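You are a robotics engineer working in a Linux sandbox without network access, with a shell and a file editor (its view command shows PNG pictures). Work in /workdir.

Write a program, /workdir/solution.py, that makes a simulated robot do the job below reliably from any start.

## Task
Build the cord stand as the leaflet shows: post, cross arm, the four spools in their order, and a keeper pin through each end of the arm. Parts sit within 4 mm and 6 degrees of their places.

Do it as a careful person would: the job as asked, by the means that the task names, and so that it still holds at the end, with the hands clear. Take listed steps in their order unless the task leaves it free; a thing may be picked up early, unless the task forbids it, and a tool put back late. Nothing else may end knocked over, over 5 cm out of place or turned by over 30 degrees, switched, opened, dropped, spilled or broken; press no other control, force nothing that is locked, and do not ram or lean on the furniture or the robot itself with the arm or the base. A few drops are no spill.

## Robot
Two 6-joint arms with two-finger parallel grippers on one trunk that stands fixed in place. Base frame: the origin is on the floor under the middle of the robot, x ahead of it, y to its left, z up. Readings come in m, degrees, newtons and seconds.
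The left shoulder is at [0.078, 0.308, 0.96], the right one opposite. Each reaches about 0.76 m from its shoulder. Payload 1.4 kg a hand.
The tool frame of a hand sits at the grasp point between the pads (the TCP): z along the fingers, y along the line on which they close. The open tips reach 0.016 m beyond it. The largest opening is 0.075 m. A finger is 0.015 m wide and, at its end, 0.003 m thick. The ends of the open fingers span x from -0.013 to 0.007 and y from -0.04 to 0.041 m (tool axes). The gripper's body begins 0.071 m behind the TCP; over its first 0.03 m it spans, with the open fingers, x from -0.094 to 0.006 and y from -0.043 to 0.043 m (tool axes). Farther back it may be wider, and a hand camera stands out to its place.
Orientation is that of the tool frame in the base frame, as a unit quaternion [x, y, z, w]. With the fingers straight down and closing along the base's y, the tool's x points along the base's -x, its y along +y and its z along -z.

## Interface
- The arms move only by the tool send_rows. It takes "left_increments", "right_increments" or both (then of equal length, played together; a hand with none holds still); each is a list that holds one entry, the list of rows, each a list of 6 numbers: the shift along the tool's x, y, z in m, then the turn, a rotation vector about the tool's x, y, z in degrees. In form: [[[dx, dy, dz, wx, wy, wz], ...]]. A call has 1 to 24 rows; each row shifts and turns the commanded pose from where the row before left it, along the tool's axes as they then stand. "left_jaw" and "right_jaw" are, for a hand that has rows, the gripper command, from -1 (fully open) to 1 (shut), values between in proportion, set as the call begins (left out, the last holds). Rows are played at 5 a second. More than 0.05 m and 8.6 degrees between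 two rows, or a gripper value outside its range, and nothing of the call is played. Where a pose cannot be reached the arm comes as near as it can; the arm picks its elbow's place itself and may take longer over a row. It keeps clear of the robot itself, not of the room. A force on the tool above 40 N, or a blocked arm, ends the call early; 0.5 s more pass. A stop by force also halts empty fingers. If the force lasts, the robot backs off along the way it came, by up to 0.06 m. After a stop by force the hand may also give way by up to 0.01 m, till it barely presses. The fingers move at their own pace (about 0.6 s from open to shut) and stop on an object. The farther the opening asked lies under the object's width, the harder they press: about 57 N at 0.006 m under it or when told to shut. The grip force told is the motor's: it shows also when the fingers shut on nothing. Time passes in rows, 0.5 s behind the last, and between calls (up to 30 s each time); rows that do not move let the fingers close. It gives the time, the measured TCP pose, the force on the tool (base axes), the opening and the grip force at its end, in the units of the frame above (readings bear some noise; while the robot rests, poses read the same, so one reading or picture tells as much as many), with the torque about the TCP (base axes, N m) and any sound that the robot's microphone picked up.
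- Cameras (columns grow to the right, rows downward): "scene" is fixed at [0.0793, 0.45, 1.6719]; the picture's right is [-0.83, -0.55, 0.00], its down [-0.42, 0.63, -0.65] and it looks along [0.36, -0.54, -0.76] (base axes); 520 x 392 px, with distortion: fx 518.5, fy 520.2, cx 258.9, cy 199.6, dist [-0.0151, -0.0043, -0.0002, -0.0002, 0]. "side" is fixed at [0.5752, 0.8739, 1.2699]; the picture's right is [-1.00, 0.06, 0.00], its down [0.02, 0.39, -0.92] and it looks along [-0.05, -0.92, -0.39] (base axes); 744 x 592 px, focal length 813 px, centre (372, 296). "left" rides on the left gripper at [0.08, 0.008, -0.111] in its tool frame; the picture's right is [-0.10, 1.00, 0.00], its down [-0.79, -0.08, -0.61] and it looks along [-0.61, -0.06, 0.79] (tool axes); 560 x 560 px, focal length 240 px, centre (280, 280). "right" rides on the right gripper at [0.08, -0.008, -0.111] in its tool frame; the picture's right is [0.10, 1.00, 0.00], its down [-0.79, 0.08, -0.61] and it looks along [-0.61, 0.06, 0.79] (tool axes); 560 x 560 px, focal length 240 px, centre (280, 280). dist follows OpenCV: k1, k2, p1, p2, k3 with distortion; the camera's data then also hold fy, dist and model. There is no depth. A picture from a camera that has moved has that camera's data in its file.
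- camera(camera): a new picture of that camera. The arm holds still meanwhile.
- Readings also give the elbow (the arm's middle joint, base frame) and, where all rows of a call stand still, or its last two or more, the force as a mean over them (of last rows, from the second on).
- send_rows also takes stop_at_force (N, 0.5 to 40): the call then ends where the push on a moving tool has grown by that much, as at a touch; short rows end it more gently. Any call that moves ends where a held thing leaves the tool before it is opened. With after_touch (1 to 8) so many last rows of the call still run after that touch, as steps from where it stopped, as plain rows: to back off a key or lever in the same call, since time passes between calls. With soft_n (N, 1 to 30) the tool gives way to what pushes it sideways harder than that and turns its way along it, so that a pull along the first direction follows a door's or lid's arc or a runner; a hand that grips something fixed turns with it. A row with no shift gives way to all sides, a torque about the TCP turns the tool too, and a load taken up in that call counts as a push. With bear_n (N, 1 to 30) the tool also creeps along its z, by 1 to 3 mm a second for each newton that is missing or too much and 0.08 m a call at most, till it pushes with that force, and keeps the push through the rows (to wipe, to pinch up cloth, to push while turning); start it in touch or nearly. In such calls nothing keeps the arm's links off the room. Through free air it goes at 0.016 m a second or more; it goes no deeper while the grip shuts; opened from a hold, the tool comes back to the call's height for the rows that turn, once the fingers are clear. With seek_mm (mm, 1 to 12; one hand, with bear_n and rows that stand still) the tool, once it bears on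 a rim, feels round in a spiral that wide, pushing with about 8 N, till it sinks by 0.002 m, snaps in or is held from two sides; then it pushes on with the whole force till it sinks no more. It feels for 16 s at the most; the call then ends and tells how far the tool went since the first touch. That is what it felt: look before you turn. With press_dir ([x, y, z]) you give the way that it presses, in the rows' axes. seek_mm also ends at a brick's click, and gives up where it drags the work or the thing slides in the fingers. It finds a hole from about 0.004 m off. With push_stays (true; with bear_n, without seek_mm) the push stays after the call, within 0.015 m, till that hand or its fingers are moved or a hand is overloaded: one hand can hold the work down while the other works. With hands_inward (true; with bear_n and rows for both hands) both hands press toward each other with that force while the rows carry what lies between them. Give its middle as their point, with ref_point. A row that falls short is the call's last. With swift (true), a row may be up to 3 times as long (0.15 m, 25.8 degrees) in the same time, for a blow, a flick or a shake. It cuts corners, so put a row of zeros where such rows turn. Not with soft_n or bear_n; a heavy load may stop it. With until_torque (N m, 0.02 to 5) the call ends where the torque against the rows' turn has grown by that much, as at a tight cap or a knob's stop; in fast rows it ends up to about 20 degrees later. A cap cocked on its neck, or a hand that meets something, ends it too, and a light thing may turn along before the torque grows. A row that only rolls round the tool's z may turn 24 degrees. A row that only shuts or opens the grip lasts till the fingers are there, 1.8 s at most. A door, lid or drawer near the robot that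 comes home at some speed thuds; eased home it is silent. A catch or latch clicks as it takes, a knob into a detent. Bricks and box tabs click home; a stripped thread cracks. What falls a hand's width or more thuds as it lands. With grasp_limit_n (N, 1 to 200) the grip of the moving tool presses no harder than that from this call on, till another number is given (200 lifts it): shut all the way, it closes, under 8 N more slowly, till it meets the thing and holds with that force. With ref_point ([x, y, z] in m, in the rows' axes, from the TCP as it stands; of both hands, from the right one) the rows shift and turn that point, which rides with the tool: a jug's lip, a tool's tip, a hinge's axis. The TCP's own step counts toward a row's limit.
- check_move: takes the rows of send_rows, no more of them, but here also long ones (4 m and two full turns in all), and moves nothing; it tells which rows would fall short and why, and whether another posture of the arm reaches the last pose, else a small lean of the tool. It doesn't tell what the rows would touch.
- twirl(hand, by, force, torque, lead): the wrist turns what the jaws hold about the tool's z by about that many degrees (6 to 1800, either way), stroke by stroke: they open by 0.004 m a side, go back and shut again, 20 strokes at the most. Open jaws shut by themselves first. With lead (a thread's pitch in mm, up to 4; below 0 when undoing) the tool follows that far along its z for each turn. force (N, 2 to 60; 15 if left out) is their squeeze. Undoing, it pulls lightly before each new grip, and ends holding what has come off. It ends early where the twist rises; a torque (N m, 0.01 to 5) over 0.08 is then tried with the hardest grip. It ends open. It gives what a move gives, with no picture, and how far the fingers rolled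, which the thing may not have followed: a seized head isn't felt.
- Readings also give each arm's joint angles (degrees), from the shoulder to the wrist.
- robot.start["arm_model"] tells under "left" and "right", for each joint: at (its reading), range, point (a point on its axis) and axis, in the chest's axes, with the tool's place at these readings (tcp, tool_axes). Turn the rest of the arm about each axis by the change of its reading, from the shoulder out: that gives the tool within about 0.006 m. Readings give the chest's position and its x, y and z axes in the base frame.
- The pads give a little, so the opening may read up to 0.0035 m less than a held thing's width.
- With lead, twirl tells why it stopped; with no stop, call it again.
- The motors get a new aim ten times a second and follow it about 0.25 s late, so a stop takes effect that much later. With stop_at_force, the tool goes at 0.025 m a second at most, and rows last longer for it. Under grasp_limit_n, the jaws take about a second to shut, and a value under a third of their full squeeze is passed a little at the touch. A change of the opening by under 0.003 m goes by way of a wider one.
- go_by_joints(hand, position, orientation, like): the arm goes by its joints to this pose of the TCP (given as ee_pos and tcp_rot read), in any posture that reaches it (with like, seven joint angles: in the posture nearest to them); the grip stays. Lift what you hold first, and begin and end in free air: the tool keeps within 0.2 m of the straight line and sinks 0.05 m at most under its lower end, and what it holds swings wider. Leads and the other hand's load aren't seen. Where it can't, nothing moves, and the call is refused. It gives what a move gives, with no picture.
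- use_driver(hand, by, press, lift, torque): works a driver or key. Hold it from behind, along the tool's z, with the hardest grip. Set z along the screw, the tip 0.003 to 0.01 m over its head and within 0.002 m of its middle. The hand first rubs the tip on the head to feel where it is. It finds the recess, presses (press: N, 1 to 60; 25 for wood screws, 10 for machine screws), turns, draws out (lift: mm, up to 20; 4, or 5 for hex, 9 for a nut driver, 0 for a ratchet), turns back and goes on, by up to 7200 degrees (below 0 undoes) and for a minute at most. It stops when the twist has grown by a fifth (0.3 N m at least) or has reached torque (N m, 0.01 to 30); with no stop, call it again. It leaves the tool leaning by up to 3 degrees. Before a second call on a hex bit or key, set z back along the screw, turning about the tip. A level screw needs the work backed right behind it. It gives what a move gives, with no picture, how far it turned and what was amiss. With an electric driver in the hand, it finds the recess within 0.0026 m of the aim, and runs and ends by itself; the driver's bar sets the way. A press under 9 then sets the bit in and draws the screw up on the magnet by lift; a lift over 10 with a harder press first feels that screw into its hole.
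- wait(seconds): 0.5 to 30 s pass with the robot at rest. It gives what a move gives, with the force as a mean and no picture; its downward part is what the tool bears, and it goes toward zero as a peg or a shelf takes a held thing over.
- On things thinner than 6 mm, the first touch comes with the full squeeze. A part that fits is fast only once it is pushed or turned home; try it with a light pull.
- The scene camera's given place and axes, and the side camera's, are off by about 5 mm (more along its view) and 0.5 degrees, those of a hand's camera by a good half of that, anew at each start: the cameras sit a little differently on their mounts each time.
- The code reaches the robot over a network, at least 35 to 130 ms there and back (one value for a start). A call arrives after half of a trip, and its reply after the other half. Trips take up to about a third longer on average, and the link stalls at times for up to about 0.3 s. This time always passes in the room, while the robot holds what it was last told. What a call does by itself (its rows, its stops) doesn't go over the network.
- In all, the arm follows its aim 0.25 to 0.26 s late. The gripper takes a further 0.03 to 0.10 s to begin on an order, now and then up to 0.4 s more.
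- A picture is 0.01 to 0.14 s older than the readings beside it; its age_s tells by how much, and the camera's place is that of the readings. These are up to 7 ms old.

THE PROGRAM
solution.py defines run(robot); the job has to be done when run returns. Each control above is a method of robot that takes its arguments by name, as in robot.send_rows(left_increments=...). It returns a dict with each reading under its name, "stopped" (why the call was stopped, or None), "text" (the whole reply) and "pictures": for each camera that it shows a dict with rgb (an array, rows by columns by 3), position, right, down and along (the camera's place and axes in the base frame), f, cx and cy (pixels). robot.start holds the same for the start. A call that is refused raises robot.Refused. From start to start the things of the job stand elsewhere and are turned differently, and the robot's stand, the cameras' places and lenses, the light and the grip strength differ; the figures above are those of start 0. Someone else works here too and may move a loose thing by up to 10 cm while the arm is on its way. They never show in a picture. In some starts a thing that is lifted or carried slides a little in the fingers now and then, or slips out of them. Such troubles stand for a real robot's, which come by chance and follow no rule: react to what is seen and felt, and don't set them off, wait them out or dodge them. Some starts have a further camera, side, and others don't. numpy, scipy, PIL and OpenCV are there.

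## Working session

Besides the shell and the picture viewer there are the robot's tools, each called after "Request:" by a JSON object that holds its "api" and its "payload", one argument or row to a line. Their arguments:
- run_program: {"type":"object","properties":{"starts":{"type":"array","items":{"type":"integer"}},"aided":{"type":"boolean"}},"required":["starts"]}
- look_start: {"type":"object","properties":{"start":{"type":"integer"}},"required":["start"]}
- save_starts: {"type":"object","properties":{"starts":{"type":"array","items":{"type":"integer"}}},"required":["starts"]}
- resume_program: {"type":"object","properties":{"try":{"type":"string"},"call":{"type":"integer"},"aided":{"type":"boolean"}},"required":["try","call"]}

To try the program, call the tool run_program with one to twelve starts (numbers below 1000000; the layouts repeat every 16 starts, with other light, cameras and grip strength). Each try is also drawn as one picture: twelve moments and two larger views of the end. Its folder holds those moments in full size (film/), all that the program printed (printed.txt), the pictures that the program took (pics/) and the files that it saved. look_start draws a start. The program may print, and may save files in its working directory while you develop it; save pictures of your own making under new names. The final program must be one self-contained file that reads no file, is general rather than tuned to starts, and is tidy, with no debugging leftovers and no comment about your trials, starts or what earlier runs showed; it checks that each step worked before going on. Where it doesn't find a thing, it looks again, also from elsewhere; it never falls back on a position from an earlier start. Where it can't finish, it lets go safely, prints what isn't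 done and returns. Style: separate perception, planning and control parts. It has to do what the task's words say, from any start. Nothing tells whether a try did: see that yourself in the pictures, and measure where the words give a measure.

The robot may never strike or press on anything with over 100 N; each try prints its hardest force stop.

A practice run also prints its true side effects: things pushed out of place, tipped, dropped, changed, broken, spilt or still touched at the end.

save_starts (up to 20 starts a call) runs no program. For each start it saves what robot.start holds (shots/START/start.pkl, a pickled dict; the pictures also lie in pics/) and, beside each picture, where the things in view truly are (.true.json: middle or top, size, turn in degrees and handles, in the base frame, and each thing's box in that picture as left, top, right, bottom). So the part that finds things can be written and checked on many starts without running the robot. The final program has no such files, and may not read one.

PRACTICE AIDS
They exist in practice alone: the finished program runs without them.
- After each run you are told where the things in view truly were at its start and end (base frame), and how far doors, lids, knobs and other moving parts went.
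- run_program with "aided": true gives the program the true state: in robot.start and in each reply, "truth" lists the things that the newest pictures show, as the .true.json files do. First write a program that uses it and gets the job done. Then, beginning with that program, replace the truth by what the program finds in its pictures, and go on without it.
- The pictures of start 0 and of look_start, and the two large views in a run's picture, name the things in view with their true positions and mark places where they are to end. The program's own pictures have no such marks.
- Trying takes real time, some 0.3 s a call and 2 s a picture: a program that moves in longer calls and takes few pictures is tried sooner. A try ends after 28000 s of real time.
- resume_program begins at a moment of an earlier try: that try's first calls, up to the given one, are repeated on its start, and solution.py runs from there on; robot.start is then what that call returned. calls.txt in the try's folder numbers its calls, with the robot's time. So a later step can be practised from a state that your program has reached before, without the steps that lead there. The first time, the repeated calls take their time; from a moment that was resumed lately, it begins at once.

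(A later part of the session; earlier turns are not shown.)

```bash
cd /workdir; cat runs/011_start50/notes.txt | cut -c1-220
```

```text
[  2    0s p02] find post  True [ -74.9 -150.6   61.9]
[  7   14s p03] look left True 0.92 1413 [10.9 -5.5  8.5  0.3 -2.9  1.5]
[  9   17s p04] look left True 0.94 2317 [-0.5  2.3  2.5  0.1 -0.2  0.5]
[ 14   26s p06] look right True 0.93 1209 [-14.8  -2.2  -1.1  -4.7  -0.8  -5.4]
[ 18   32s p08] find post  True [ -75.2 -150.2   61.1]
[ 18   32s p08] find cross arm  True [-164.6 -148.2   10.5]
[ 18   32s p08] find red spool  True [-164.6  162.6   15.4]
[ 18   32s p08] find black spool  True [-83.6 307.8  25.5]
[ 18   32s p08] find blue spool  True [-170.3   85.1   15.5]
[ 18   32s p08] find green spool  True [115.2 269.6  24.4]
[ 18   32s p08] find keeper pin  True [-146.6   23.3    9.9]
[ 18   32s p08] find keeper pin  True [-146.2 -346.7   10. ]
[ 18   32s p08] fetch post right True 0.2 width 22.0 0.0 0.0
[ 21   55s p09] look right True 0.96 2052 [ 3.  -1.2  0.   0.3  0.4 -0.7]
[ 25   61s p10]    jaws right 21.1
[ 26   64s p10] deliver post ('right', True, np.float64(0.0))
[ 27   66s p10]    watch cost 1.46
[ 29   76s p10] watcher True True
[ 30   76s p11] look right True 0.96 2345 [ 4.  -0.4  3.1  0.5  0.4 -0.3]
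[ 31   76s p12] look left True 0.91 1351 [ 4.4 -0.8 -2.5  0.5  0.3 -0.3]
[ 31   76s p12]       measure cross arm loose 0.71 108 [-0.  -0.2 -0.1  0.1 -0.2 -0.2]
[ 31   76s p12] find cross arm near True [-164.4 -147.7   10. ]
[ 31   76s p12]    miss [-3.   2.3 47.1] [-0.   0.  -0.2] True 0.91 base 
[ 37   87s p12]       reach 6 calls, miss [0.  1.  0.5] [0.1 0.1 0.1]
[ 39   87s p14]    miss [ 1.   0.  32.1] [ 0.  -0.1 -0.1] True 0.88 base 
[ 40   90s p14] entered [ 1.1 17.3] [-0.3 -0.7 -1.5]
[ 42   90s p16]    miss [ 0.5 -0.2 17. ] [-0.1 -0.2 -0.1] True 0.91 base 
[ 43   92s p16] slid [0.7 1.4] [0.7 0.1 0.6]
[ 44   94s p16] pushed [ 1.3 -0.6] [-0.5  0.5  6.8]
[ 47   96s p18] look left True 0.89 1293 [-0.1 -0.1 -0.2 -0.  -0.  -0. ]
[ 47   96s p18]       measure cross arm loose 0.65 106 [-0.   0.  -0.   0.1 -0.   0.2]
[ 47   96s p18] find cross arm near True [-164.4 -147.7    9.9]
[ 47   96s p18]    miss [-0.1 -0.1  0.5] [-0.1  0.1 -0.1] True 0.91 base 
[ 51  102s p20] look left True 0.84 1378 [-0. -0. -0. -0.  0. -0.]
[ 51  102s p20]       measure cross arm loose 0.72 105 [-0.  -0.1 -0.   0.   0.1 -0.1]
[ 51  102s p20] find cross arm near True [-164.3 -147.8    9.8]
[ 51  102s p20]    in seat 0.98 1 [ 0.1 -0.1 -0.   0.1 -0.1  0.3]
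[ 51  102s p20] RESULT post [ 0.1 -0.1 -0.   0.1 -0.1  0.3]
[ 51  102s p20] fetch cross arm left True 0.2 width 34.0 0.0 0.0
[ 56  116s p21] look left True 0.84 777 [-0.7  0.6  1.8  0.1  0.2  0.4]
[ 56  116s p21]       measure cross arm loose 0.66 777 [-0.3 -0.7 -0.3 -0.3  0.7  0.4]
[ 56  116s p21] find cross arm near True [-170.1 -157.1    7.7]
[ 56  116s p21] TROUBLE the cross arm lies otherwise than planned
[ 56  116s p21] fetch cross arm right True 1.54 width 12.0 0.0 0.0
[ 62  133s p22] FOOT 0.38 220.61 (np.float64(0.9364356574813401), np.float64(190.98996989951576)) [-0.2 10.5  0.  -0.  -0.   0.2]
[ 62  133s p22] look right True 0.94 190 [ 0.4  0.2 -1.1 -0.  -0.2  0.3]
[ 62  133s p22]       measure cross arm loose 0.18 594 [0. 0. 0. 0. 0. 0.]
[ 62  133s p22] find cross arm near False False
[ 62  133s p22] TROUBLE a part has been moved
[ 62  133s p22] find cross arm  True [-179.1  -86.6   11.8]
[ 62  133s p22] fetch cross arm left True 0.2 width 34.0 0.0 0.0
[ 66  148s p23] FOOT 0.5 636.27 (np.float64(0.7283178131218271), np.float64(674.9006645308101)) [  0.  -11.3   0.   -0.   -0.   -0.1]
[ 66  148s p23] look left True 0.73 674 [-0.  -0.2  0.  -0.   0.1  0.1]
[ 66  148s p23]       measure cross arm loose 0.61 735 [-4.   2.  -0.9  4.8  4.3 -2.4]
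[ 66  148s p23] find cross arm near True [-180.   -90.4   11.2]
[ 70  155s p24]       measure cross arm loose 0.48 791 [0. 0. 0. 0. 0. 0.]
[ 70  155s p24] find cross arm near False False
[ 70  155s p24] TROUBLE a part has been moved
[ 70  155s p24] find cross arm  False False
[ 72  160s p25] look scene True 0.96 1085 [0. 0. 0. 0. 0. 0.]
[ 73  160s p26] look side True 0.97 1352 [0. 0. 0. 0. 0. 0.]
[ 73  160s p26] find cross arm  False False
[ 77  173s p27] find cross arm  True [-180.9  -84.3    9.3]
[ 77  173s p27] fetch cross arm left True 0.2 width 34.0 0.0 0.0
[ 81  188s p28] look left True 0.81 937 [-0.1 -0.2  0.1  0.1  0.1  0.2]
[ 84  192s p29]       measure cross arm loose 0.71 826 [ 0.1  0.1 -0.1  0.1 -0.1 -0.1]
[ 84  192s p29] find cross arm near False False
[ 88  200s p29]       reach 4 calls, miss [-0.6  0.7 -0.5] [-0.   0.   0.1]
[ 89  202s p29]    jaws left 33.8
[ 90  204s p29] deliver cross arm ('left', True, np.float64(0.0))
[ 91  208s p29]    watch cost 2.49
[ 93  218s p29] watcher True True
[ 94  218s p30] look left True 0.87 1237 [ 0.4 -1.3 -1.9 -0.   0.3 -0.2]
[ 94  218s p30]       measure keeper pin loose 0.82 175 [ 0.3  1.9  0.2 -0.9  0.4  0. ]
[ 95  218s p31]    miss [ 5.7  2.7 43.8] [-0.1  1.2 -0.2] True 0.76 base [ 0.1 -0.  -0.   0.2 -0.1  0.2]
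[ 98  221s p33]    miss [ 1.2  0.3 21.4] [0.5 0.3 0. ] True 0.81 base [ 0.3  0.  -0.   0.2 -0.4  0.3]
[ 99  224s p33] entered [ 1.7 10.1] [ 1.3 -0.2 -2.7]
[100  224s p34] look left True 0.84 1320 [-0.1 -0.7 -0.1  0.1 -0.  -0.2]
[101  224s p35]    miss [ 1.1  2.6 10.3] [0.4 0.  0. ] True 0.78 base [ 0.3 -0.2 -0.3  0.2 -0.3  0.5]
[102  227s p35] slid [1.1 1.2] [ 0.4  0.7 -0.7]
[103  228s p35] pushed [1.2 0.3] [0.  0.9 6.6]
[106  230s p37]    miss [ 0.7 -0.   1.1] [-0.4 -0.4  0.4] True 0.84 base [-0.2  0.2  0.   0.4  0.4  0.1]
[109  234s p38] look left True 0.82 1578 [-1.   0.1 -1.7 -0.2 -0.1  0.1]
[110  234s p39]       measure post built 0.31 265 [0. 0. 0. 0. 0. 0.]
[110  234s p39]    in seat 0.89 1 [ 0.1  0.7  0.7 -0.   0.4 -0.1]
[110  234s p39] RESULT cross arm [ 0.1  0.7  0.7 -0.   0.4 -0.1]
[110  234s p39] fetch red spool left True 0.03 width 44.0 0.0 0.03
[120  257s p41]    jaws left 46.2
[121  259s p41] deliver red spool ('left', True, np.float64(0.0))
[122  262s p41] text stopped in row 9 (left hand): the held thing left the tool; the commanded pose is now the measured one heard: thud
[122  262s p41] TROUBLE the left arm was blocked
[123  263s p41]    jaws left 0.0
[124  263s p42] look scene True 0.93 1071 [0. 0. 0. 0. 0. 0.]
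[125  263s p43] look side True 0.97 1375 [0. 0. 0. 0. 0. 0.]
[125  263s p43] find red spool  True [-112.3  145.5   20.6]
[125  263s p43] fetch red spool right True 1.04 width 44.0 0.0 0.09
[130  280s p44] look right True 0.97 2498 [-2.4  0.7  0.3 -0.2  0.  -0.2]
[137  292s p45]       reach 4 calls, miss [1.6 2.9 7.4] [-0.6 -0.5 -0.4]
[138  293s p45]    jaws right 46.9
[139  296s p45] deliver red spool ('right', True, np.float64(0.0))
[141  304s p45]    watch cost 2.33
[143  312s p45] watcher True True
[144  312s p46] look right True 0.87 1338 [-1.4 -0.7  0.2  0.  -0.5 -0. ]
[145  312s p47]       measure red spool held 0.73 631 [-0.9  1.6 -0.8  3.8 -0.7 -0. ]
[145  312s p47]    miss [ -7.1   1.5 128.2] [-4.2 -0.6 -1. ] True 0.73 base [ 0.3  0.7  0.  -0.2 -0.2 -0.1]
[148  316s p48] look right True 0.87 1277 [ 1.1 -0.8 -1.2  0.2  0.2 -0.2]
[149  316s p49]    miss [ -0.8  -0.9 112.9] [ 0.2  0.1 -0.2] True 0.72 base [ 0.2  0.4 -0.  -0.1 -0.2 -0.3]
[150  319s p49] entered [ 1.1 96.6] [ 0.2 -0.6 -2. ]
[151  319s p50] look right True 0.86 1279 [ 0.2 -0.4 -0.1  0.1 -0.1 -0. ]
[152  319s p51]       measure red spool held 0.71 521 [-0.   0.   0.   0.   0.2  0. ]
[152  319s p51]    miss [-1.1 -0.8 96.8] [0.3 0.1 0. ] True 0.71 base [-0.   0.3  0.  -0.1  0.  -0.4]
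[153  322s p51] slid [ 1.8 74.7] [-0.5 -0.7  0.4]
[154  325s p51] slid [ 1.1 52.3] [ 1.5  0.5 -0.8]
[155  327s p51] slid [ 1.5 30.3] [ 0.2  0.3 -1.1]
[156  329s p51] slid [1.  8.5] [-0.7 -0.2 -1.2]
[157  331s p51] slid [1.7 1.5] [ 0.  -0.1 -0.9]
[158  333s p51] pushed [ 1.  -3.6] [ 0.3 -0.7 -1.4]
[161  334s p53]       measure cross arm built 0.83 294 [ 1.4  0.7  0.2 -0.2  1.4  1.3]
[161  334s p53]    miss [-0.6 -0.6 -0.1] [1.4 0.3 0.5] True 0.74 base [ 0.9  0.9  0.2 -0.3  1.4  0.9]
[164  339s p54] look right True 0.86 1448 [-0.6  0.1 -0.2  0.  -0.1  0.1]
[165  339s p55]       measure cross arm built 0.67 431 [-1.5  0.  -0.1 -0.  -0.9 -0.3]
[165  339s p55]    in seat 0.85 1 [-1.2 -0.2  0.4 -0.7 -0.5 -0. ]
[165  339s p55] RESULT red spool [-1.2 -0.2  0.4 -0.7 -0.5 -0. ]
[165  339s p55] fetch black spool left True 0.0 width 44.0 0.0 0.0
[175  364s p56]       reach 4 calls, miss [-21.3  -0.2  -5.7] [-2.1 -1.1  1.6]
[176  364s p57] look left True 0.9 520 [-0.7 -0.3  0.1 -0.1  0.   0.2]
[176  364s p57]       measure black spool loose 0.76 419 [-0.3  3.7 -0.5 -8.3 -0.4 -0. ]
[176  364s p57] TROUBLE the black spool lies otherwise than planned
[176  364s p57] fetch black spool left True 0.0 width 44.0 0.0 0.0
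[178  366s p58] look left True 0.85 969 [-0.6 -0.5  0.2  0.  -0.   0.1]
[178  366s p58]       measure black spool loose 0.1 378 [0. 0. 0. 0. 0. 0.]
[178  366s p58] find black spool near True [-75.5 317.8  25. ]
[178  366s p58] TROUBLE the black spool lies otherwise than planned
[178  366s p58] fetch black spool left True 0.0 width 44.0 0.0 0.0
[184  377s p59]       reach 4 calls, miss [-24.1  -0.6  -6.8] [-2.2 -1.9  1. ]
[185  377s p60]       measure black spool loose 0.73 468 [ 0.4 -5.  -0.1 -1.6  0.2  0. ]
[189  386s p60]       reach 4 calls, miss [-26.3  -0.4  -6.8] [-2.  -2.1  1.2]
[190  387s p60]    jaws left 46.9
[191  390s p60] deliver black spool ('left', True, np.float64(0.0))
[192  395s p60]    watch cost 2.78
[194  404s p60] watcher True True
[195  404s p61]       measure green spool loose 0.71 221 [-0.1 -0.1 -0.5 -0.5  0.6 -0. ]
[195  404s p61] find green spool near True [122.8 269.5  20.3]
[196  404s p62]       measure green spool loose 0.85 211 [-0.6 -6.  -2.9  0.4  2.4 -0. ]
[196  404s p62]       measure black spool held 0.57 441 [ 0.2  2.   0.6  5.4 -0.   0. ]
[196  404s p62]    miss [  1.   14.3 132.6] [ 2.5  2.3 -6.4] True 0.57 base [ 0.2  0.1  0.  -0.1  0.5  0.3]
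[202  417s p62]       reach 6 calls, miss [-3.8  4.6  3.5] [-0.5 -1.6  2.3]
[203  417s p63]       measure green spool loose 0.72 277 [-0.9 -0.9  2.  -1.8 -0.6 -0. ]
[204  417s p64]       measure black spool held 0.62 440 [-0.1 -0.  -0.   0.2  0.2  0. ]
[204  417s p64]    miss [ -2.7   2.5 116.5] [ 0.6  1.9 -2.9] True 0.62 base [ 0.5  0.2  0.1 -0.1  0.2  0.3]
[210  429s p64]       reach 6 calls, miss [-2.   5.4  4.7] [-0.2 -1.7  2.7]
[211  429s p65]       measure green spool loose 0.76 278 [-0.9  1.9  1.3  0.8 -1.4 -0. ]
[212  429s p66]       measure green spool loose 0.91 220 [-0.7 -2.  -0.3 -0.1  0.7  0. ]
[212  429s p66]       measure black spool held 0.63 440 [ 0.1 -0.  -0.   0.  -0.2 -0. ]
[212  429s p66]    miss [ -4.4   1.6 115.9] [ 0.3  1.4 -2.7] True 0.63 base [ 0.5  0.5  0.1 -0.2  0.3  0.3]
[218  440s p66]       reach 6 calls, miss [-2.3  4.4  4.8] [-0.3 -1.4  2.8]
[220  440s p68]       measure black spool held 0.61 421 [ 0.1  0.   0.1  0.1 -0.1 -0. ]
[220  440s p68]    miss [ -5.5   2.3 115. ] [ 0.1  1.4 -2.9] True 0.61 base [ 0.5  0.4  0.1 -0.2  0.4  0.3]
[221  443s p68] entered [  6.4 104.4] [-0.1 -0.1 -1.4]
[223  443s p70]       measure black spool held 0.6 351 [ 0.  -0.  -0.1  0.  -0.1 -0. ]
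[223  443s p70]    miss [ -3.4   4.6 106.4] [ 0.3  2.8 -3.2] True 0.6 base [-0.6  0.5 -0.1 -0.2 -0.4 -0.1]
[230  457s p70]       reach 6 calls, miss [-2.9  5.8  3.2] [-0.6 -1.6  2.6]
[232  457s p72]       measure cross arm built 0.9 459 [ 1.6  0.1  0.2 -0.1  0.7  0.1]
[232  457s p72]       measure black spool held 0.62 518 [-0.  0.  0.  0.  0. -0.]
[232  457s p72]    miss [ -4.3   2.2 115.2] [ 0.6  1.8 -2. ] True 0.62 base [ 0.7  0.6  0.1 -0.2  0.3 -0. ]
[238  468s p72]       reach 6 calls, miss [-2.7  4.8  3.5] [-0.5 -1.4  2.6]
[240  468s p74]       measure black spool held 0.63 378 [ 0.  0.  0.  0. -0. -0.]
[240  468s p74]    miss [ -3.5   3.1 115.4] [ 0.6  1.6 -2.7] True 0.63 base [ 0.7  0.8  0.2 -0.3  0.3 -0.4]
[246  480s p74]       reach 6 calls, miss [-2.   5.3  4.1] [-0.3 -1.7  2.6]
[248  480s p76]       measure black spool held 0.61 448 [ 0.   0.   0.   0.  -0.1 -0. ]
[248  480s p76]    miss [ -4.2   1.8 115.7] [ 0.1  1.4 -2.7] True 0.61 base [ 0.8  0.5  0.1 -0.2  0.3 -0.1]
[249  483s p76] entered [  4.1 103.9] [ 0.9 -0.1 -0.3]
[251  483s p78]       measure black spool held 0.61 388 [-0.  0. -0.  0. -0. -0.]
[251  483s p78]    miss [ -0.9   2.6 103.4] [ 1.3  1.6 -1.6] True 0.61 base [ 0.8  0.9  0.1 -0.3  0.3  0.4]
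[258  497s p78]       reach 6 calls, miss [-2.9  5.   4.1] [-0.4 -1.4  2.4]
[260  497s p80]       measure black spool held 0.6 476 [ 0.  0.  0.  0. -0. -0.]
[260  497s p80]    miss [ -4.3   2.1 116. ] [ 0.4  1.3 -2.3] True 0.6 base [ 0.8  0.8  0.2 -0.3  0.4  0.7]
[266  508s p80]       reach 6 calls, miss [-3.2  5.3  3.1] [-0.6 -1.5  2.4]
[268  508s p82]       measure black spool held 0.61 454 [-0.   0.   0.   0.   0.2 -0. ]
[268  508s p82]    miss [ -3.2   3.3 116.2] [ 0.7  2.  -2.4] True 0.61 base [ 0.8  0.9  0.2 -0.3  0.5  0.4]
[274  520s p82]       reach 6 calls, miss [-3.5  6.   3.1] [-0.5 -1.7  2.6]
[276  520s p84]       measure black spool held 0.6 439 [ 0. -0.  0. -0. -0. -0.]
[276  520s p84]    miss [ -2.9   2.9 116.5] [ 0.4  1.4 -2.5] True 0.6 base [ 0.8  0.8  0.2 -0.3  0.4  0.7]
[277  523s p84] entered [  6.5 104.2] [ 1.1  0.1 -0.1]
[279  523s p86]       measure cross arm built 0.82 447 [-2.4  0.  -0.3  0.  -1.  -0.5]
[279  523s p86]       measure black spool held 0.64 467 [-0. -0. -0.  0.  0. -0.]
[279  523s p86]    miss [ -3.3   5.3 106.4] [ 0.5  2.6 -3.6] True 0.64 base [-1.3  0.8 -0.1 -0.2 -0.6  0.1]
[286  537s p86]       reach 6 calls, miss [-3.5  5.8  1.9] [-0.5 -1.6  2.4]
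[288  537s p88]       measure cross arm built 0.85 448 [ 2.6 -0.2  0.2  0.   1.   0. ]
[288  537s p88]       measure black spool held 0.63 425 [ 0.  0.  0. -0. -0. -0.]
[288  537s p88]    miss [ -3.8   3.5 114.2] [ 0.5  2.  -1.5] True 0.63 base [ 0.9  0.6  0.2 -0.2  0.4  0.1]
[294  548s p88]       reach 6 calls, miss [-3.3  6.   3.5] [-0.3 -1.7  2.5]
[296  548s p90]       measure black spool held 0.61 463 [-0.1 -0.  -0.   0.   0.1 -0. ]
[296  548s p90]    miss [ -3.7   2.8 116.6] [ 0.3  1.7 -2.7] True 0.61 base [ 0.8  0.6  0.1 -0.2  0.4  0.1]
[302  560s p90]       reach 6 calls, miss [-3.   5.7  2.5] [-0.5 -1.5  2.5]
[304  560s p92]       measure black spool held 0.6 430 [-0.1 -0.  -0.  -0.   0.1 -0. ]
[304  560s p92]    miss [ -1.9   3.  116.5] [ 0.6  1.7 -2.6] True 0.6 base [ 0.9  0.6  0.1 -0.2  0.3  0.1]
[305  563s p92] entered [  5.8 103.4] [-0.1  0.3 -0.3]
[307  563s p94]       measure cross arm built 0.8 440 [-2.1  0.2 -0.3 -0.  -0.7  0. ]
[307  563s p94]       measure black spool held 0.57 439 [ 0.1  0.   0.   0.  -0.1 -0. ]
[307  563s p94]    miss [ -2.5   4.3 105.7] [ 0.3  1.9 -3.1] True 0.57 base [-0.9  0.8 -0.1 -0.2 -0.5  0.1]
[314  577s p94]       reach 6 calls, miss [-2.4  6.8  2.5] [-0.6 -1.8  2.7]
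[316  577s p96]       measure black spool held 0.6 440 [-0. -0. -0. -0.  0. -0.]
[316  577s p96]    miss [ -1.1   2.8 118.2] [ 0.7  1.8 -3.1] True 0.6 base [-1.2  0.7 -0.2 -0.2 -0.9  0. ]
< truncated lines 206-354 >
...miss [ -2.5   1.7 101.4] [ 0.1  1.7 -2.6] True 0.41 base [-0.4  1.5 -0.  -0.4 -0.  -2. ]
[638 1076s p182]       reach 6 calls, miss [-2.9  5.   2.2] [-0.4 -1.7  2.4]
[640 1076s p184]       measure cross arm built 0.87 474 [ 1.6 -0.3  0.2  0.   0.5  0.5]
[640 1076s p184]       measure black spool held 0.52 463 [ 0.1 -0.   0.  -0.  -0.  -0. ]
[640 1076s p184]    miss [ -3.    2.1 114.2] [ 0.3  1.5 -1.8] True 0.52 base [ 1.1  1.1  0.2 -0.3  0.5 -1.5]
[646 1087s p184]       reach 6 calls, miss [-2.1  4.3  3. ] [-0.3 -1.5  2.5]
[648 1087s p186]       measure black spool held 0.56 431 [-0.  -0.   0.  -0.   0.1 -0. ]
[648 1087s p186]    miss [ -2.8   1.9 114.9] [ 0.3  1.6 -2.5] True 0.56 base [ 1.1  1.2  0.2 -0.4  0.5 -1.5]
[654 1098s p186]       reach 6 calls, miss [-2.8  5.1  1.8] [-0.5 -1.7  2.5]
[655 1098s p187]       measure green spool loose 0.71 294 [-0.   0.4  0.1 -0.2 -0.2 -0. ]
[655 1098s p187] find green spool near True [116.4 269.5  23.7]
[656 1098s p188]       measure black spool held 0.53 420 [-0.6 -0.4 -0.  -1.4 -3.1 -0. ]
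[656 1098s p188]    miss [ -1.1   3.8 115.6] [ 0.6 -1.4 -1.1] True 0.53 base [ 1.1  1.2  0.2 -0.3  0.5 -1.5]
[657 1102s p188] entered [  5.2 102.8] [ 0.9  0.1 -0.8]
[659 1102s p190]       measure cross arm built 0.82 442 [-1.5 -0.3 -0.2  0.1 -0.3  0.2]
[659 1102s p190]       measure black spool held 0.47 382 [0. 0. 0. 0. 0. 0.]
[659 1102s p190]    miss [ -0.3   5.4 103.9] [ 1.   2.3 -2.8] True 0.47 base [-0.3  0.9  0.  -0.2  0.2 -1.3]
[666 1115s p190]       reach 6 calls, miss [-2.9  6.   2.2] [-0.4 -1.9  2.4]
[668 1115s p192]       measure cross arm built 0.87 471 [ 1.5  0.3  0.2 -0.1  0.2 -0.4]
[668 1115s p192]       measure black spool held 0.48 381 [0. 0. 0. 0. 0. 0.]
[668 1115s p192]    miss [ -2.4   3.4 115.4] [ 0.5  2.5 -2.3] True 0.48 base [ 1.1  1.2  0.2 -0.4  0.4 -1.7]
[674 1127s p192]       reach 6 calls, miss [-3.1  4.8  2.2] [-0.5 -1.7  2.3]
[676 1127s p194]       measure black spool held 0.48 390 [0. 0. 0. 0. 0. 0.]
[676 1127s p194]    miss [ -2.2   3.3 115.3] [ 0.5  1.7 -2.3] True 0.48 base [ 1.1  1.2  0.2 -0.4  0.4 -1.7]
[682 1138s p194]       reach 6 calls, miss [-3.   4.6  2.5] [-0.5 -1.6  2.4]
[684 1138s p196]       measure black spool held 0.53 387 [ 0.1  0.2 -0.1  0.4 -0.3 -0. ]
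[684 1138s p196]    miss [ -3.1   2.7 115.3] [ 0.5  1.4 -2.9] True 0.53 base [ 1.   1.2  0.2 -0.4  0.4 -1.7]
[685 1142s p196] entered [  7.2 103.3] [ 0.8 -0.4 -1.4]
[687 1142s p198]       measure black spool held 0.5 357 [0. 0. 0. 0. 0. 0.]
[687 1142s p198]    miss [ -6.1   3.4 104.7] [-0.4  2.3 -3.2] True 0.5 base [-0.2  0.8 -0.  -0.2  0.1 -1.6]
[694 1156s p198]       reach 6 calls, miss [-3.   5.   2.3] [-0.6 -1.6  2.2]
[696 1156s p200]       measure black spool held 0.53 397 [-0.   0.1 -0.   0.2 -0.1 -0. ]
[696 1156s p200]    miss [ -2.7   3.  115.9] [ 0.6  1.7 -2.2] True 0.53 base [-0.4  0.8 -0.1 -0.2  0.3 -1.6]
[702 1167s p200]       reach 6 calls, miss [-3.2  4.   2.6] [-0.5 -1.5  2.5]
[704 1167s p202]       measure black spool held 0.47 367 [0. 0. 0. 0. 0. 0.]
[704 1167s p202]    miss [ -2.9   3.  114.3] [ 0.5  1.6 -2.4] True 0.47 base [-0.4  0.8 -0.  -0.2  0.4 -1.6]
[710 1178s p202]       reach 6 calls, miss [-3.3  5.2  1.4] [-0.8 -1.7  2.1]
[712 1178s p204]       measure black spool held 0.54 396 [ 0.1  0.  -0.   0.1 -0.1 -0. ]
[712 1178s p204]    miss [ -1.5   3.7 115.6] [ 0.9  1.8 -2.3] True 0.54 base [-0.5  1.   0.  -0.3  0.4 -1.9]
[713 1182s p204] entered [  6.7 101.4] [-0.7 -0.8 -1.3]
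[715 1182s p206]       measure black spool held 0.48 449 [0. 0. 0. 0. 0. 0.]
[715 1182s p206]    miss [ -5.9   1.9 100.8] [ 0.1  1.4 -2.5] True 0.48 base [-0.6  1.1  0.1 -0.3  0.4 -1.3]
[722 1195s p206]       reach 6 calls, miss [-3.1  5.1  3.4] [-0.3 -1.8  2.5]
[724 1195s p208]       measure cross arm built 0.85 477 [ 1.7  0.2  0.2 -0.1  0.1  0.4]
[724 1195s p208]       measure black spool held 0.51 431 [-0.   0.  -0.   0.1 -0.  -0. ]
[724 1195s p208]    miss [ -3.5   1.9 114.1] [ 0.4  1.5 -2.3] True 0.51 base [ 1.   1.2  0.2 -0.4  0.4 -0.9]
[730 1207s p208]       reach 6 calls, miss [-3.2  5.6  1.4] [-0.8 -1.8  2.2]
[732 1207s p210]       measure black spool held 0.47 417 [0. 0. 0. 0. 0. 0.]
[732 1207s p210]    miss [ -1.5   2.7 116.3] [ 0.7  1.6 -2. ] True 0.47 base [ 1.   1.   0.2 -0.2  0.5 -0.7]
[738 1218s p210]       reach 6 calls, miss [-3.1  4.3  1.9] [-0.8 -1.5  2.3]
[740 1218s p212]       measure black spool held 0.52 417 [ 0. -0. -0.  0. -0. -0.]
[740 1218s p212]    miss [ -1.9   3.  114.7] [ 0.8  1.4 -2.2] True 0.52 base [ 1.   1.   0.2 -0.3  0.6 -0.6]
[741 1221s p212] entered [  6.  102.7] [ 0.2  1.2 -1. ]
[743 1221s p214]       measure black spool held 0.5 406 [ 0.2  0.   0.1  0.  -0.2 -0. ]
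[743 1221s p214]    miss [ -2.5   3.2 104.3] [ 0.6  1.4 -3.1] True 0.5 base [-0.1  1.5  0.1 -0.3 -0.3 -0.3]
[745 1225s p214] TROUBLE the black spool did not enter
[746 1227s p214]    jaws left 46.4
[746 1227s p214] deliver black spool ('left', True, np.float64(0.0))
[749 1237s p214] text stopped in row 6 (left hand): the held thing left the tool; the commanded pose is now the measured one heard: thud
[749 1237s p214] TROUBLE the left arm was blocked
[750 1238s p214]    jaws left 0.0
[751 1238s p215] look scene True 0.94 1127 [0. 0. 0. 0. 0. 0.]
[752 1238s p216] look side True 0.94 1355 [0. 0. 0. 0. 0. 0.]
[752 1238s p216]    in seat 0.12 18 [ 0.  -0.1 41.6  0.   0.  -0. ]
[752 1238s p216] find black spool  True [ 22.7 191.5  26.5]
[752 1238s p216] fetch black spool left True 0.0 width 44.0 0.0 0.0
[755 1247s p217]       measure black spool loose 0.66 427 [ 0.1  0.2 -0.8 -0.1  0.1  0. ]
[755 1247s p217] find black spool near True [ 23.2 190.7  26.3]
[759 1254s p217]       reach 4 calls, miss [ 3.2 -0.5  1.1] [ 0.3  0.5 -0.1]
[760 1254s p218]       measure black spool loose 0.64 499 [-0.  -0.2  0.1 -0.2 -0.1 -0. ]
[760 1254s p218] find black spool near True [ 23.2 190.8  26.4]
[764 1262s p218]       reach 4 calls, miss [-0.8  0.6  0.5] [ 0.  -0.1 -0. ]
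[765 1263s p218]    jaws left 43.7
[766 1266s p218] deliver black spool ('left', True, np.float64(0.0))
[767 1271s p218]    watch cost 4.1
[769 1280s p218] watcher True True
[771 1280s p220]       measure black spool held 0.57 530 [-1.1 -0.  -2.7 -0.1  2.4 -0. ]
[771 1280s p220]    miss [ -2.9  -3.8 124.4] [0.  2.6 1.7] True 0.57 base [ 0.4  0.9  0.2 -0.4  0.9  0. ]
[775 1287s p220]       reach 4 calls, miss [-0.4 -0.7  0.3] [-0.1  0.1 -0.1]
[777 1287s p222]       measure black spool held 0.54 581 [-0.1  0.  -0.1  0.   0.1 -0. ]
[777 1287s p222]    miss [  1.2   1.  109.5] [-0.  -0.1 -0.7] True 0.54 base [ 0.8  1.   0.3 -0.3  0.2 -0.3]
[778 1290s p222] entered [ 1.3 96.8] [ 0.6 -0.6 -0.8]
[780 1290s p224]       measure black spool held 0.54 570 [-0. -0. -0. -0.  0.  0.]
[780 1290s p224]    miss [-0.7 -0.8 96.8] [-0.2  0.5 -0.4] True 0.54 base [ 0.8  0.9  0.3 -0.4  0.2 -0.5]
[781 1294s p224] slid [ 0.7 74.4] [-0.8  0.3 -0.8]
[782 1296s p224] slid [ 0.9 52. ] [ 0.   0.  -1.1]
[783 1298s p224] slid [ 1.2 29.5] [-0.8  0.3 -0.4]
[784 1301s p224] slid [1.5 7.1] [-0.5  0.1 -1. ]
[785 1303s p224] slid [ 1.7 -0.7] [ 0.   0.1 -0.2]
[786 1304s p224] pushed [ 1.9 -3.5] [0.4 0.6 0.4]
[789 1306s p226]       measure cross arm built 0.86 773 [-4.2 -1.1  1.  -0.5 -1.6  0.1]
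[789 1306s p226]       measure black spool held 0.6 586 [ 0.1 -0.  -0.1 -0.   0.1  0. ]
[789 1306s p226]    miss [-0.5 -0.3  1. ] [ 0.1 -0.5 -1.8] True 0.6 base [-2.9 -0.3  1.3 -0.9 -1.3 -0.4]
[792 1311s p227] look left True 0.9 1179 [-0.4  0.1 -0.3 -0.  -0.   0. ]
[793 1311s p228]       measure cross arm built 0.72 1047 [ 4.   0.3 -0.7  0.6  1.9  0.1]
[793 1311s p228]    in seat 0.77 18 [ 1.7 -0.2  1.9  0.4 -0.5 -0. ]
[793 1311s p228] RESULT black spool [ 1.7 -0.2  1.9  0.4 -0.5 -0. ]
[793 1311s p228] fetch blue spool left True 0.08 width 44.0 0.0 0.0
[799 1328s p230] look left True 0.89 908 [-0.1  0.1  0.  -0.1  0.  -0.1]
[801 1332s p230]    jaws left 42.1
[802 1334s p230] deliver blue spool ('left', True, np.float64(0.0))
[804 1341s p230]    watch cost 7.65
[805 1347s p230] watcher True True
[807 1347s p232]       measure blue spool held 0.86 663 [ 0.9  0.  -3.3 -0.3 -1.7 -0. ]
[807 1347s p232]    miss [ 1.2 -0.5 93.3] [-0.5 -2.6  0.3] True 0.86 base [ 0.3  0.4 -0.3 -0.  -0.2  0.4]
[813 1357s p232]       reach 6 calls, miss [ 1.  -0.3  0.5] [ 0.1 -0.1 -0.1]
[814 1357s p233] look left True 0.87 958 [-0.4  0.1 -0.  -0.  -0.1 -0. ]
[815 1357s p234]    miss [ 0.5 -1.1 71.2] [-0.2  0.   0.1] True 0.85 base [ 0.1  0.5 -0.3 -0.  -0.1  0.4]
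[816 1359s p234] entered [ 1.8 57.1] [-0.6  0.6 -0.9]
[817 1359s p235] look left True 0.84 1060 [-0.7 -0.2 -0.4  0.  -0.1 -0. ]
[818 1359s p236]    miss [ 2.   1.1 57.8] [-0.3 -0.1 -0.3] True 0.88 base [-0.   0.1 -0.2  0.  -0.2  0.2]
[819 1362s p236] slid [ 1.2 35.2] [ 1.3 -1.9 -0.1]
[820 1364s p236] slid [ 1.4 12.8] [ 1.1 -0.6 -1. ]
[821 1366s p236] slid [ 0.8 -0.1] [-0.3 -0.1  0. ]
[822 1368s p236] pushed [ 1.4 -3.2] [ 0.5 -0.8  0.5]
[824 1370s p237] look left True 0.77 1432 [-0.2 -0.1 -0.1  0.  -0.   0.1]
[825 1370s p238]       measure cross arm built 0.5 334 [0. 0. 0. 0. 0. 0.]
[825 1370s p238]    miss [ 0.6 -0.7 -2.1] [-1.  -0.3 -0.5] False 0.82 base [-0.   0.1 -0.2  0.  -0.2  0.2]
[828 1375s p239] look left True 0.82 1402 [ 0.2  0.3 -0.2 -0.   0.1  0.1]
[829 1375s p240]       measure cross arm built 0.6 428 [ 0.9  0.2  1.4  1.2  0.2 -0.7]
[829 1375s p240]    in seat 0.79 11 [-1.9 -0.4  1.   0.4 -0.   0. ]
[829 1375s p240] RESULT blue spool [-1.9 -0.4  1.   0.4 -0.   0. ]
[829 1375s p240] fetch green spool left True 0.26 width 44.0 0.0 0.0
[832 1385s p241]       measure keeper pin loose 0.65 85 [ 2.1  0.1  0.2  4.  -4.3 -0. ]
[832 1385s p241] find keeper pin near True [-145.4   22.2   10.3]
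[834 1388s p242]       measure keeper pin loose 0.6 92 [ 0.   0.  -0.1  0.2 -0.3  0. ]
[834 1388s p242] find keeper pin near True [-145.3   22.2   10.2]
[836 1392s p242]    jaws left 43.2
[837 1394s p242] deliver green spool ('left', True, np.float64(0.0))
[838 1398s p242]    watch cost 3.22
[840 1407s p242] watcher True True
[842 1407s p244]       measure keeper pin loose 0.69 82 [-0.4  0.3  0.1 -0.3  0.1  0. ]
[842 1407s p244] find keeper pin near True [-146.    23.2    9.9]
[842 1407s p244]    miss [ 4.1 -0.8 90.4] [ 2.  -0.  -0.4] True 0.81 base [ 0.5  0.2  0.2 -0.1 -0.1 -0.2]
[846 1412s p246]    miss [-2.4 -0.4 70.6] [0.1 0.4 0.6] True 0.83 base [ 0.3  0.4 -0.  -0.1  0.6 -0.1]
[849 1414s p248]    miss [-0.2  0.2 69.8] [-0.2 -0.1 -0.1] True 0.82 base [ 0.5  0.3  0.  -0.2  0.6 -0.1]
[850 1416s p248] entered [ 0.6 57.1] [-0.3  0.7 -1.1]
[852 1416s p250]    miss [ 1.4 -1.3 57.6] [-0.2 -0.4 -0.1] True 0.82 base [ 0.6  0.6  0.1 -0.3  0.3  0. ]
[853 1419s p250] slid [ 1.7 35. ] [ 0.3 -0.4 -1.2]
[854 1421s p250] slid [ 1.1 12.4] [-0.6  0.3 -1. ]
[855 1423s p250] slid [ 1.7 -0.3] [-0.3 -0.4 -0.6]
[856 1425s p250] pushed [ 3.3 -3.8] [ 0.2  0.7 -0.2]
[858 1426s p251] look left True 0.72 1151 [ 0.4  0.1 -0.  -0.   0.1 -0. ]
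[858 1426s p251]       measure keeper pin loose 0.69 188 [-0.  -0.2 -0.   1.  -0.6 -0. ]
[858 1426s p251] find keeper pin near True [-146.3   22.8   10.1]
[859 1426s p252]       measure cross arm built 0.56 309 [-2.  -0.1 -0.2 -0.  -0.4 -0.3]
[859 1426s p252]       measure green spool held 0.7 545 [ 0.  -0.  -0.  -0.1  0.1  0. ]
[859 1426s p252]    miss [-3.1 -0.7 -1.2] [-0.8 -0.4 -0.1] True 0.7 base [-1.2  0.5 -0.  -0.3 -0.1 -0.3]
[862 1432s p253] look left True 0.86 1350 [ 0.2 -0.4 -0.2  0.1  0.   0. ]
[863 1432s p254]       measure cross arm built 0.65 466 [ 2.2 -0.3  0.4  0.1  0.6 -0.1]
[863 1432s p254]    in seat 0.87 1 [ 1.5  0.2  0.9  0.   0.2 -0. ]
[863 1432s p254] RESULT green spool [ 1.5  0.2  0.9  0.   0.2 -0. ]
[863 1432s p254] fetch keeper pin right True 0.02 width 12.8 0.0 0.02
[868 1451s p255] look right True 0.81 765 [ 1.1 -0.4 -0.3  0.1  0.2  0.1]
[871 1455s p256] look right True 0.79 687 [ 0.4 -0.7 -0.2  0.1  0.   0.1]
[873 1458s p256]    jaws right 11.4
[874 1461s p256] deliver keeper pin ('right', True, np.float64(0.0))
[875 1465s p256]    watch cost 2.49
[875 1465s p256] watcher True False
[876 1465s p257]    miss [-3.3 -0.1 41.4] [-0.1 -0.4  0.4] True 0.82 base [-0.1  0.1  0.1  0.   0.6 -0.6]
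[882 1478s p257]       reach 6 calls, miss [-0.6  0.7 -1.6] [ 0.2  0.  -0.2]
[883 1478s p258]    miss [-0.1  0.2 24.2] [-0.2 -0.2  0.2] True 0.81 base [-0.2  0.1  0.1 -0.   0.7 -0.7]
[884 1480s p258] entered [ 0.6 13. ] [ 0.8 -1.2 -0.4]
[885 1480s p259]    miss [-0.1  0.1 12.6] [-0.2 -0.6  0. ] True 0.85 base [-0.2  0.1  0.1 -0.   0.9 -0.8]
[886 1482s p259] slid [ 1. 11.] [-1.6 -1.  -0.8]
[889 1486s p260]    in seat 0.74 4 [ 0.1 -0.9  0.1  3.3  0.1 -0. ]
[889 1486s p260] RESULT right keeper pin [ 0.1 -0.9  0.1  3.3  0.1 -0. ]
[889 1486s p260] fetch keeper pin left True 0.69 width 12.8 0.0 0.11
[894 1505s p261] look left True 0.87 564 [-1.2 -0.8 -0.1  0.2 -0.1 -0. ]
[897 1509s p262] look left True 0.77 427 [-1.   0.8 -0.3 -0.1 -0.1 -0. ]
[901 1516s p262]       reach 4 calls, miss [ -1.3   5.  -11.9] [-0.  -1.7  0.2]
[902 1517s p262]    jaws left 11.5
[903 1520s p262] deliver keeper pin ('left', True, np.float64(0.6))
[905 1526s p262]    watch cost 2.45
[907 1533s p262] watcher True True
[908 1533s p263] look left True 0.83 1274 [ 0.1  0.1 -0.6 -0.1  0.  -0.1]
[909 1533s p264]       measure keeper pin held 0.55 215 [ 0.8 -0.  -1.5  0.   1.3  0. ]
[909 1533s p264]    miss [ 2.5  1.5 46.8] [0.3 0.7 0.7] True 0.55 base [ 0.2 -0.4  0.1 -0.1 -0.  -0.1]
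[913 1539s p265] look left True 0.84 1273 [-0.1 -0.1 -0.1 -0.  -0.  -0.1]
[914 1539s p266]       measure keeper pin held 0.7 195 [ 0.1 -0.  -0.2  0.1  0.1 -0. ]
[914 1539s p266]    miss [ 0.4  0.3 25.8] [-0.1 -0.1 -0. ] True 0.7 base [ 0.2 -0.4  0.1 -0.  -0.1 -0.1]
[915 1542s p266] entered [ 0.3 12.3] [-0.2 -0.5 -0.1]
[916 1542s p267] look left True 0.9 1297 [ 0.3 -0.1 -0.1 -0.  -0.  -0.1]
[917 1542s p268]       measure keeper pin held 0.72 177 [ 0.5  0.8 -0.2 -0.  -2.2 -0. ]
[917 1542s p268]    miss [-1.5 -0.4 11.7] [-0.  -2.5 -0.2] True 0.72 base [ 0.6 -0.4  0.1 -0.1 -0.3 -0.2]
[918 1545s p268] slid [1.5 9.5] [0.9 0.7 0.2]
[922 1549s p270]    in seat 0.84 4 [ 0.7  0.9 -0.4 -2.6  0.8 -0. ]
[922 1549s p270] RESULT left keeper pin [ 0.7  0.9 -0.4 -2.6  0.8 -0. ]
[929 1570s p272] audit cross arm 0.81 [ 0.8  0.4 -0.  -0.1  0.4 -0.3]
[929 1570s p272] audit red spool 0.9 [-1.3  0.1  0.2 -0.2  0.   0. ]
[929 1570s p272]       measure black spool built 0.82 464 [-0.6  0.3 -1.6 -0.5  0.4  0. ]
[929 1570s p272] audit black spool 0.82 [ 1.1  0.1  0.3 -0.2 -0.2 -0. ]
[929 1570s p272] audit blue spool 0.88 [-1.   0.4  0.2  0.  -0.1  0. ]
[929 1570s p272] audit green spool 0.85 [1.2 0.2 1.1 0.2 0.2 0. ]
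[929 1570s p272]       measure keeper pin built 0.83 179 [-0.2 -0.1  0.7 -2.5 -0.5  0. ]
[929 1570s p272] audit keeper pin 0.83 [-0.2 -0.5  0.7  0.8 -0.4 -0. ]
[929 1570s p272] audit keeper pin 0.77 [ 0.5  0.5 -0.8 -1.1  0.2 -0. ]
[929 1570s p272] askew [ 0.1 -0.3  0.   0.3  0.  -0.2]
[930 1576s p272] END cpu 171.69
```

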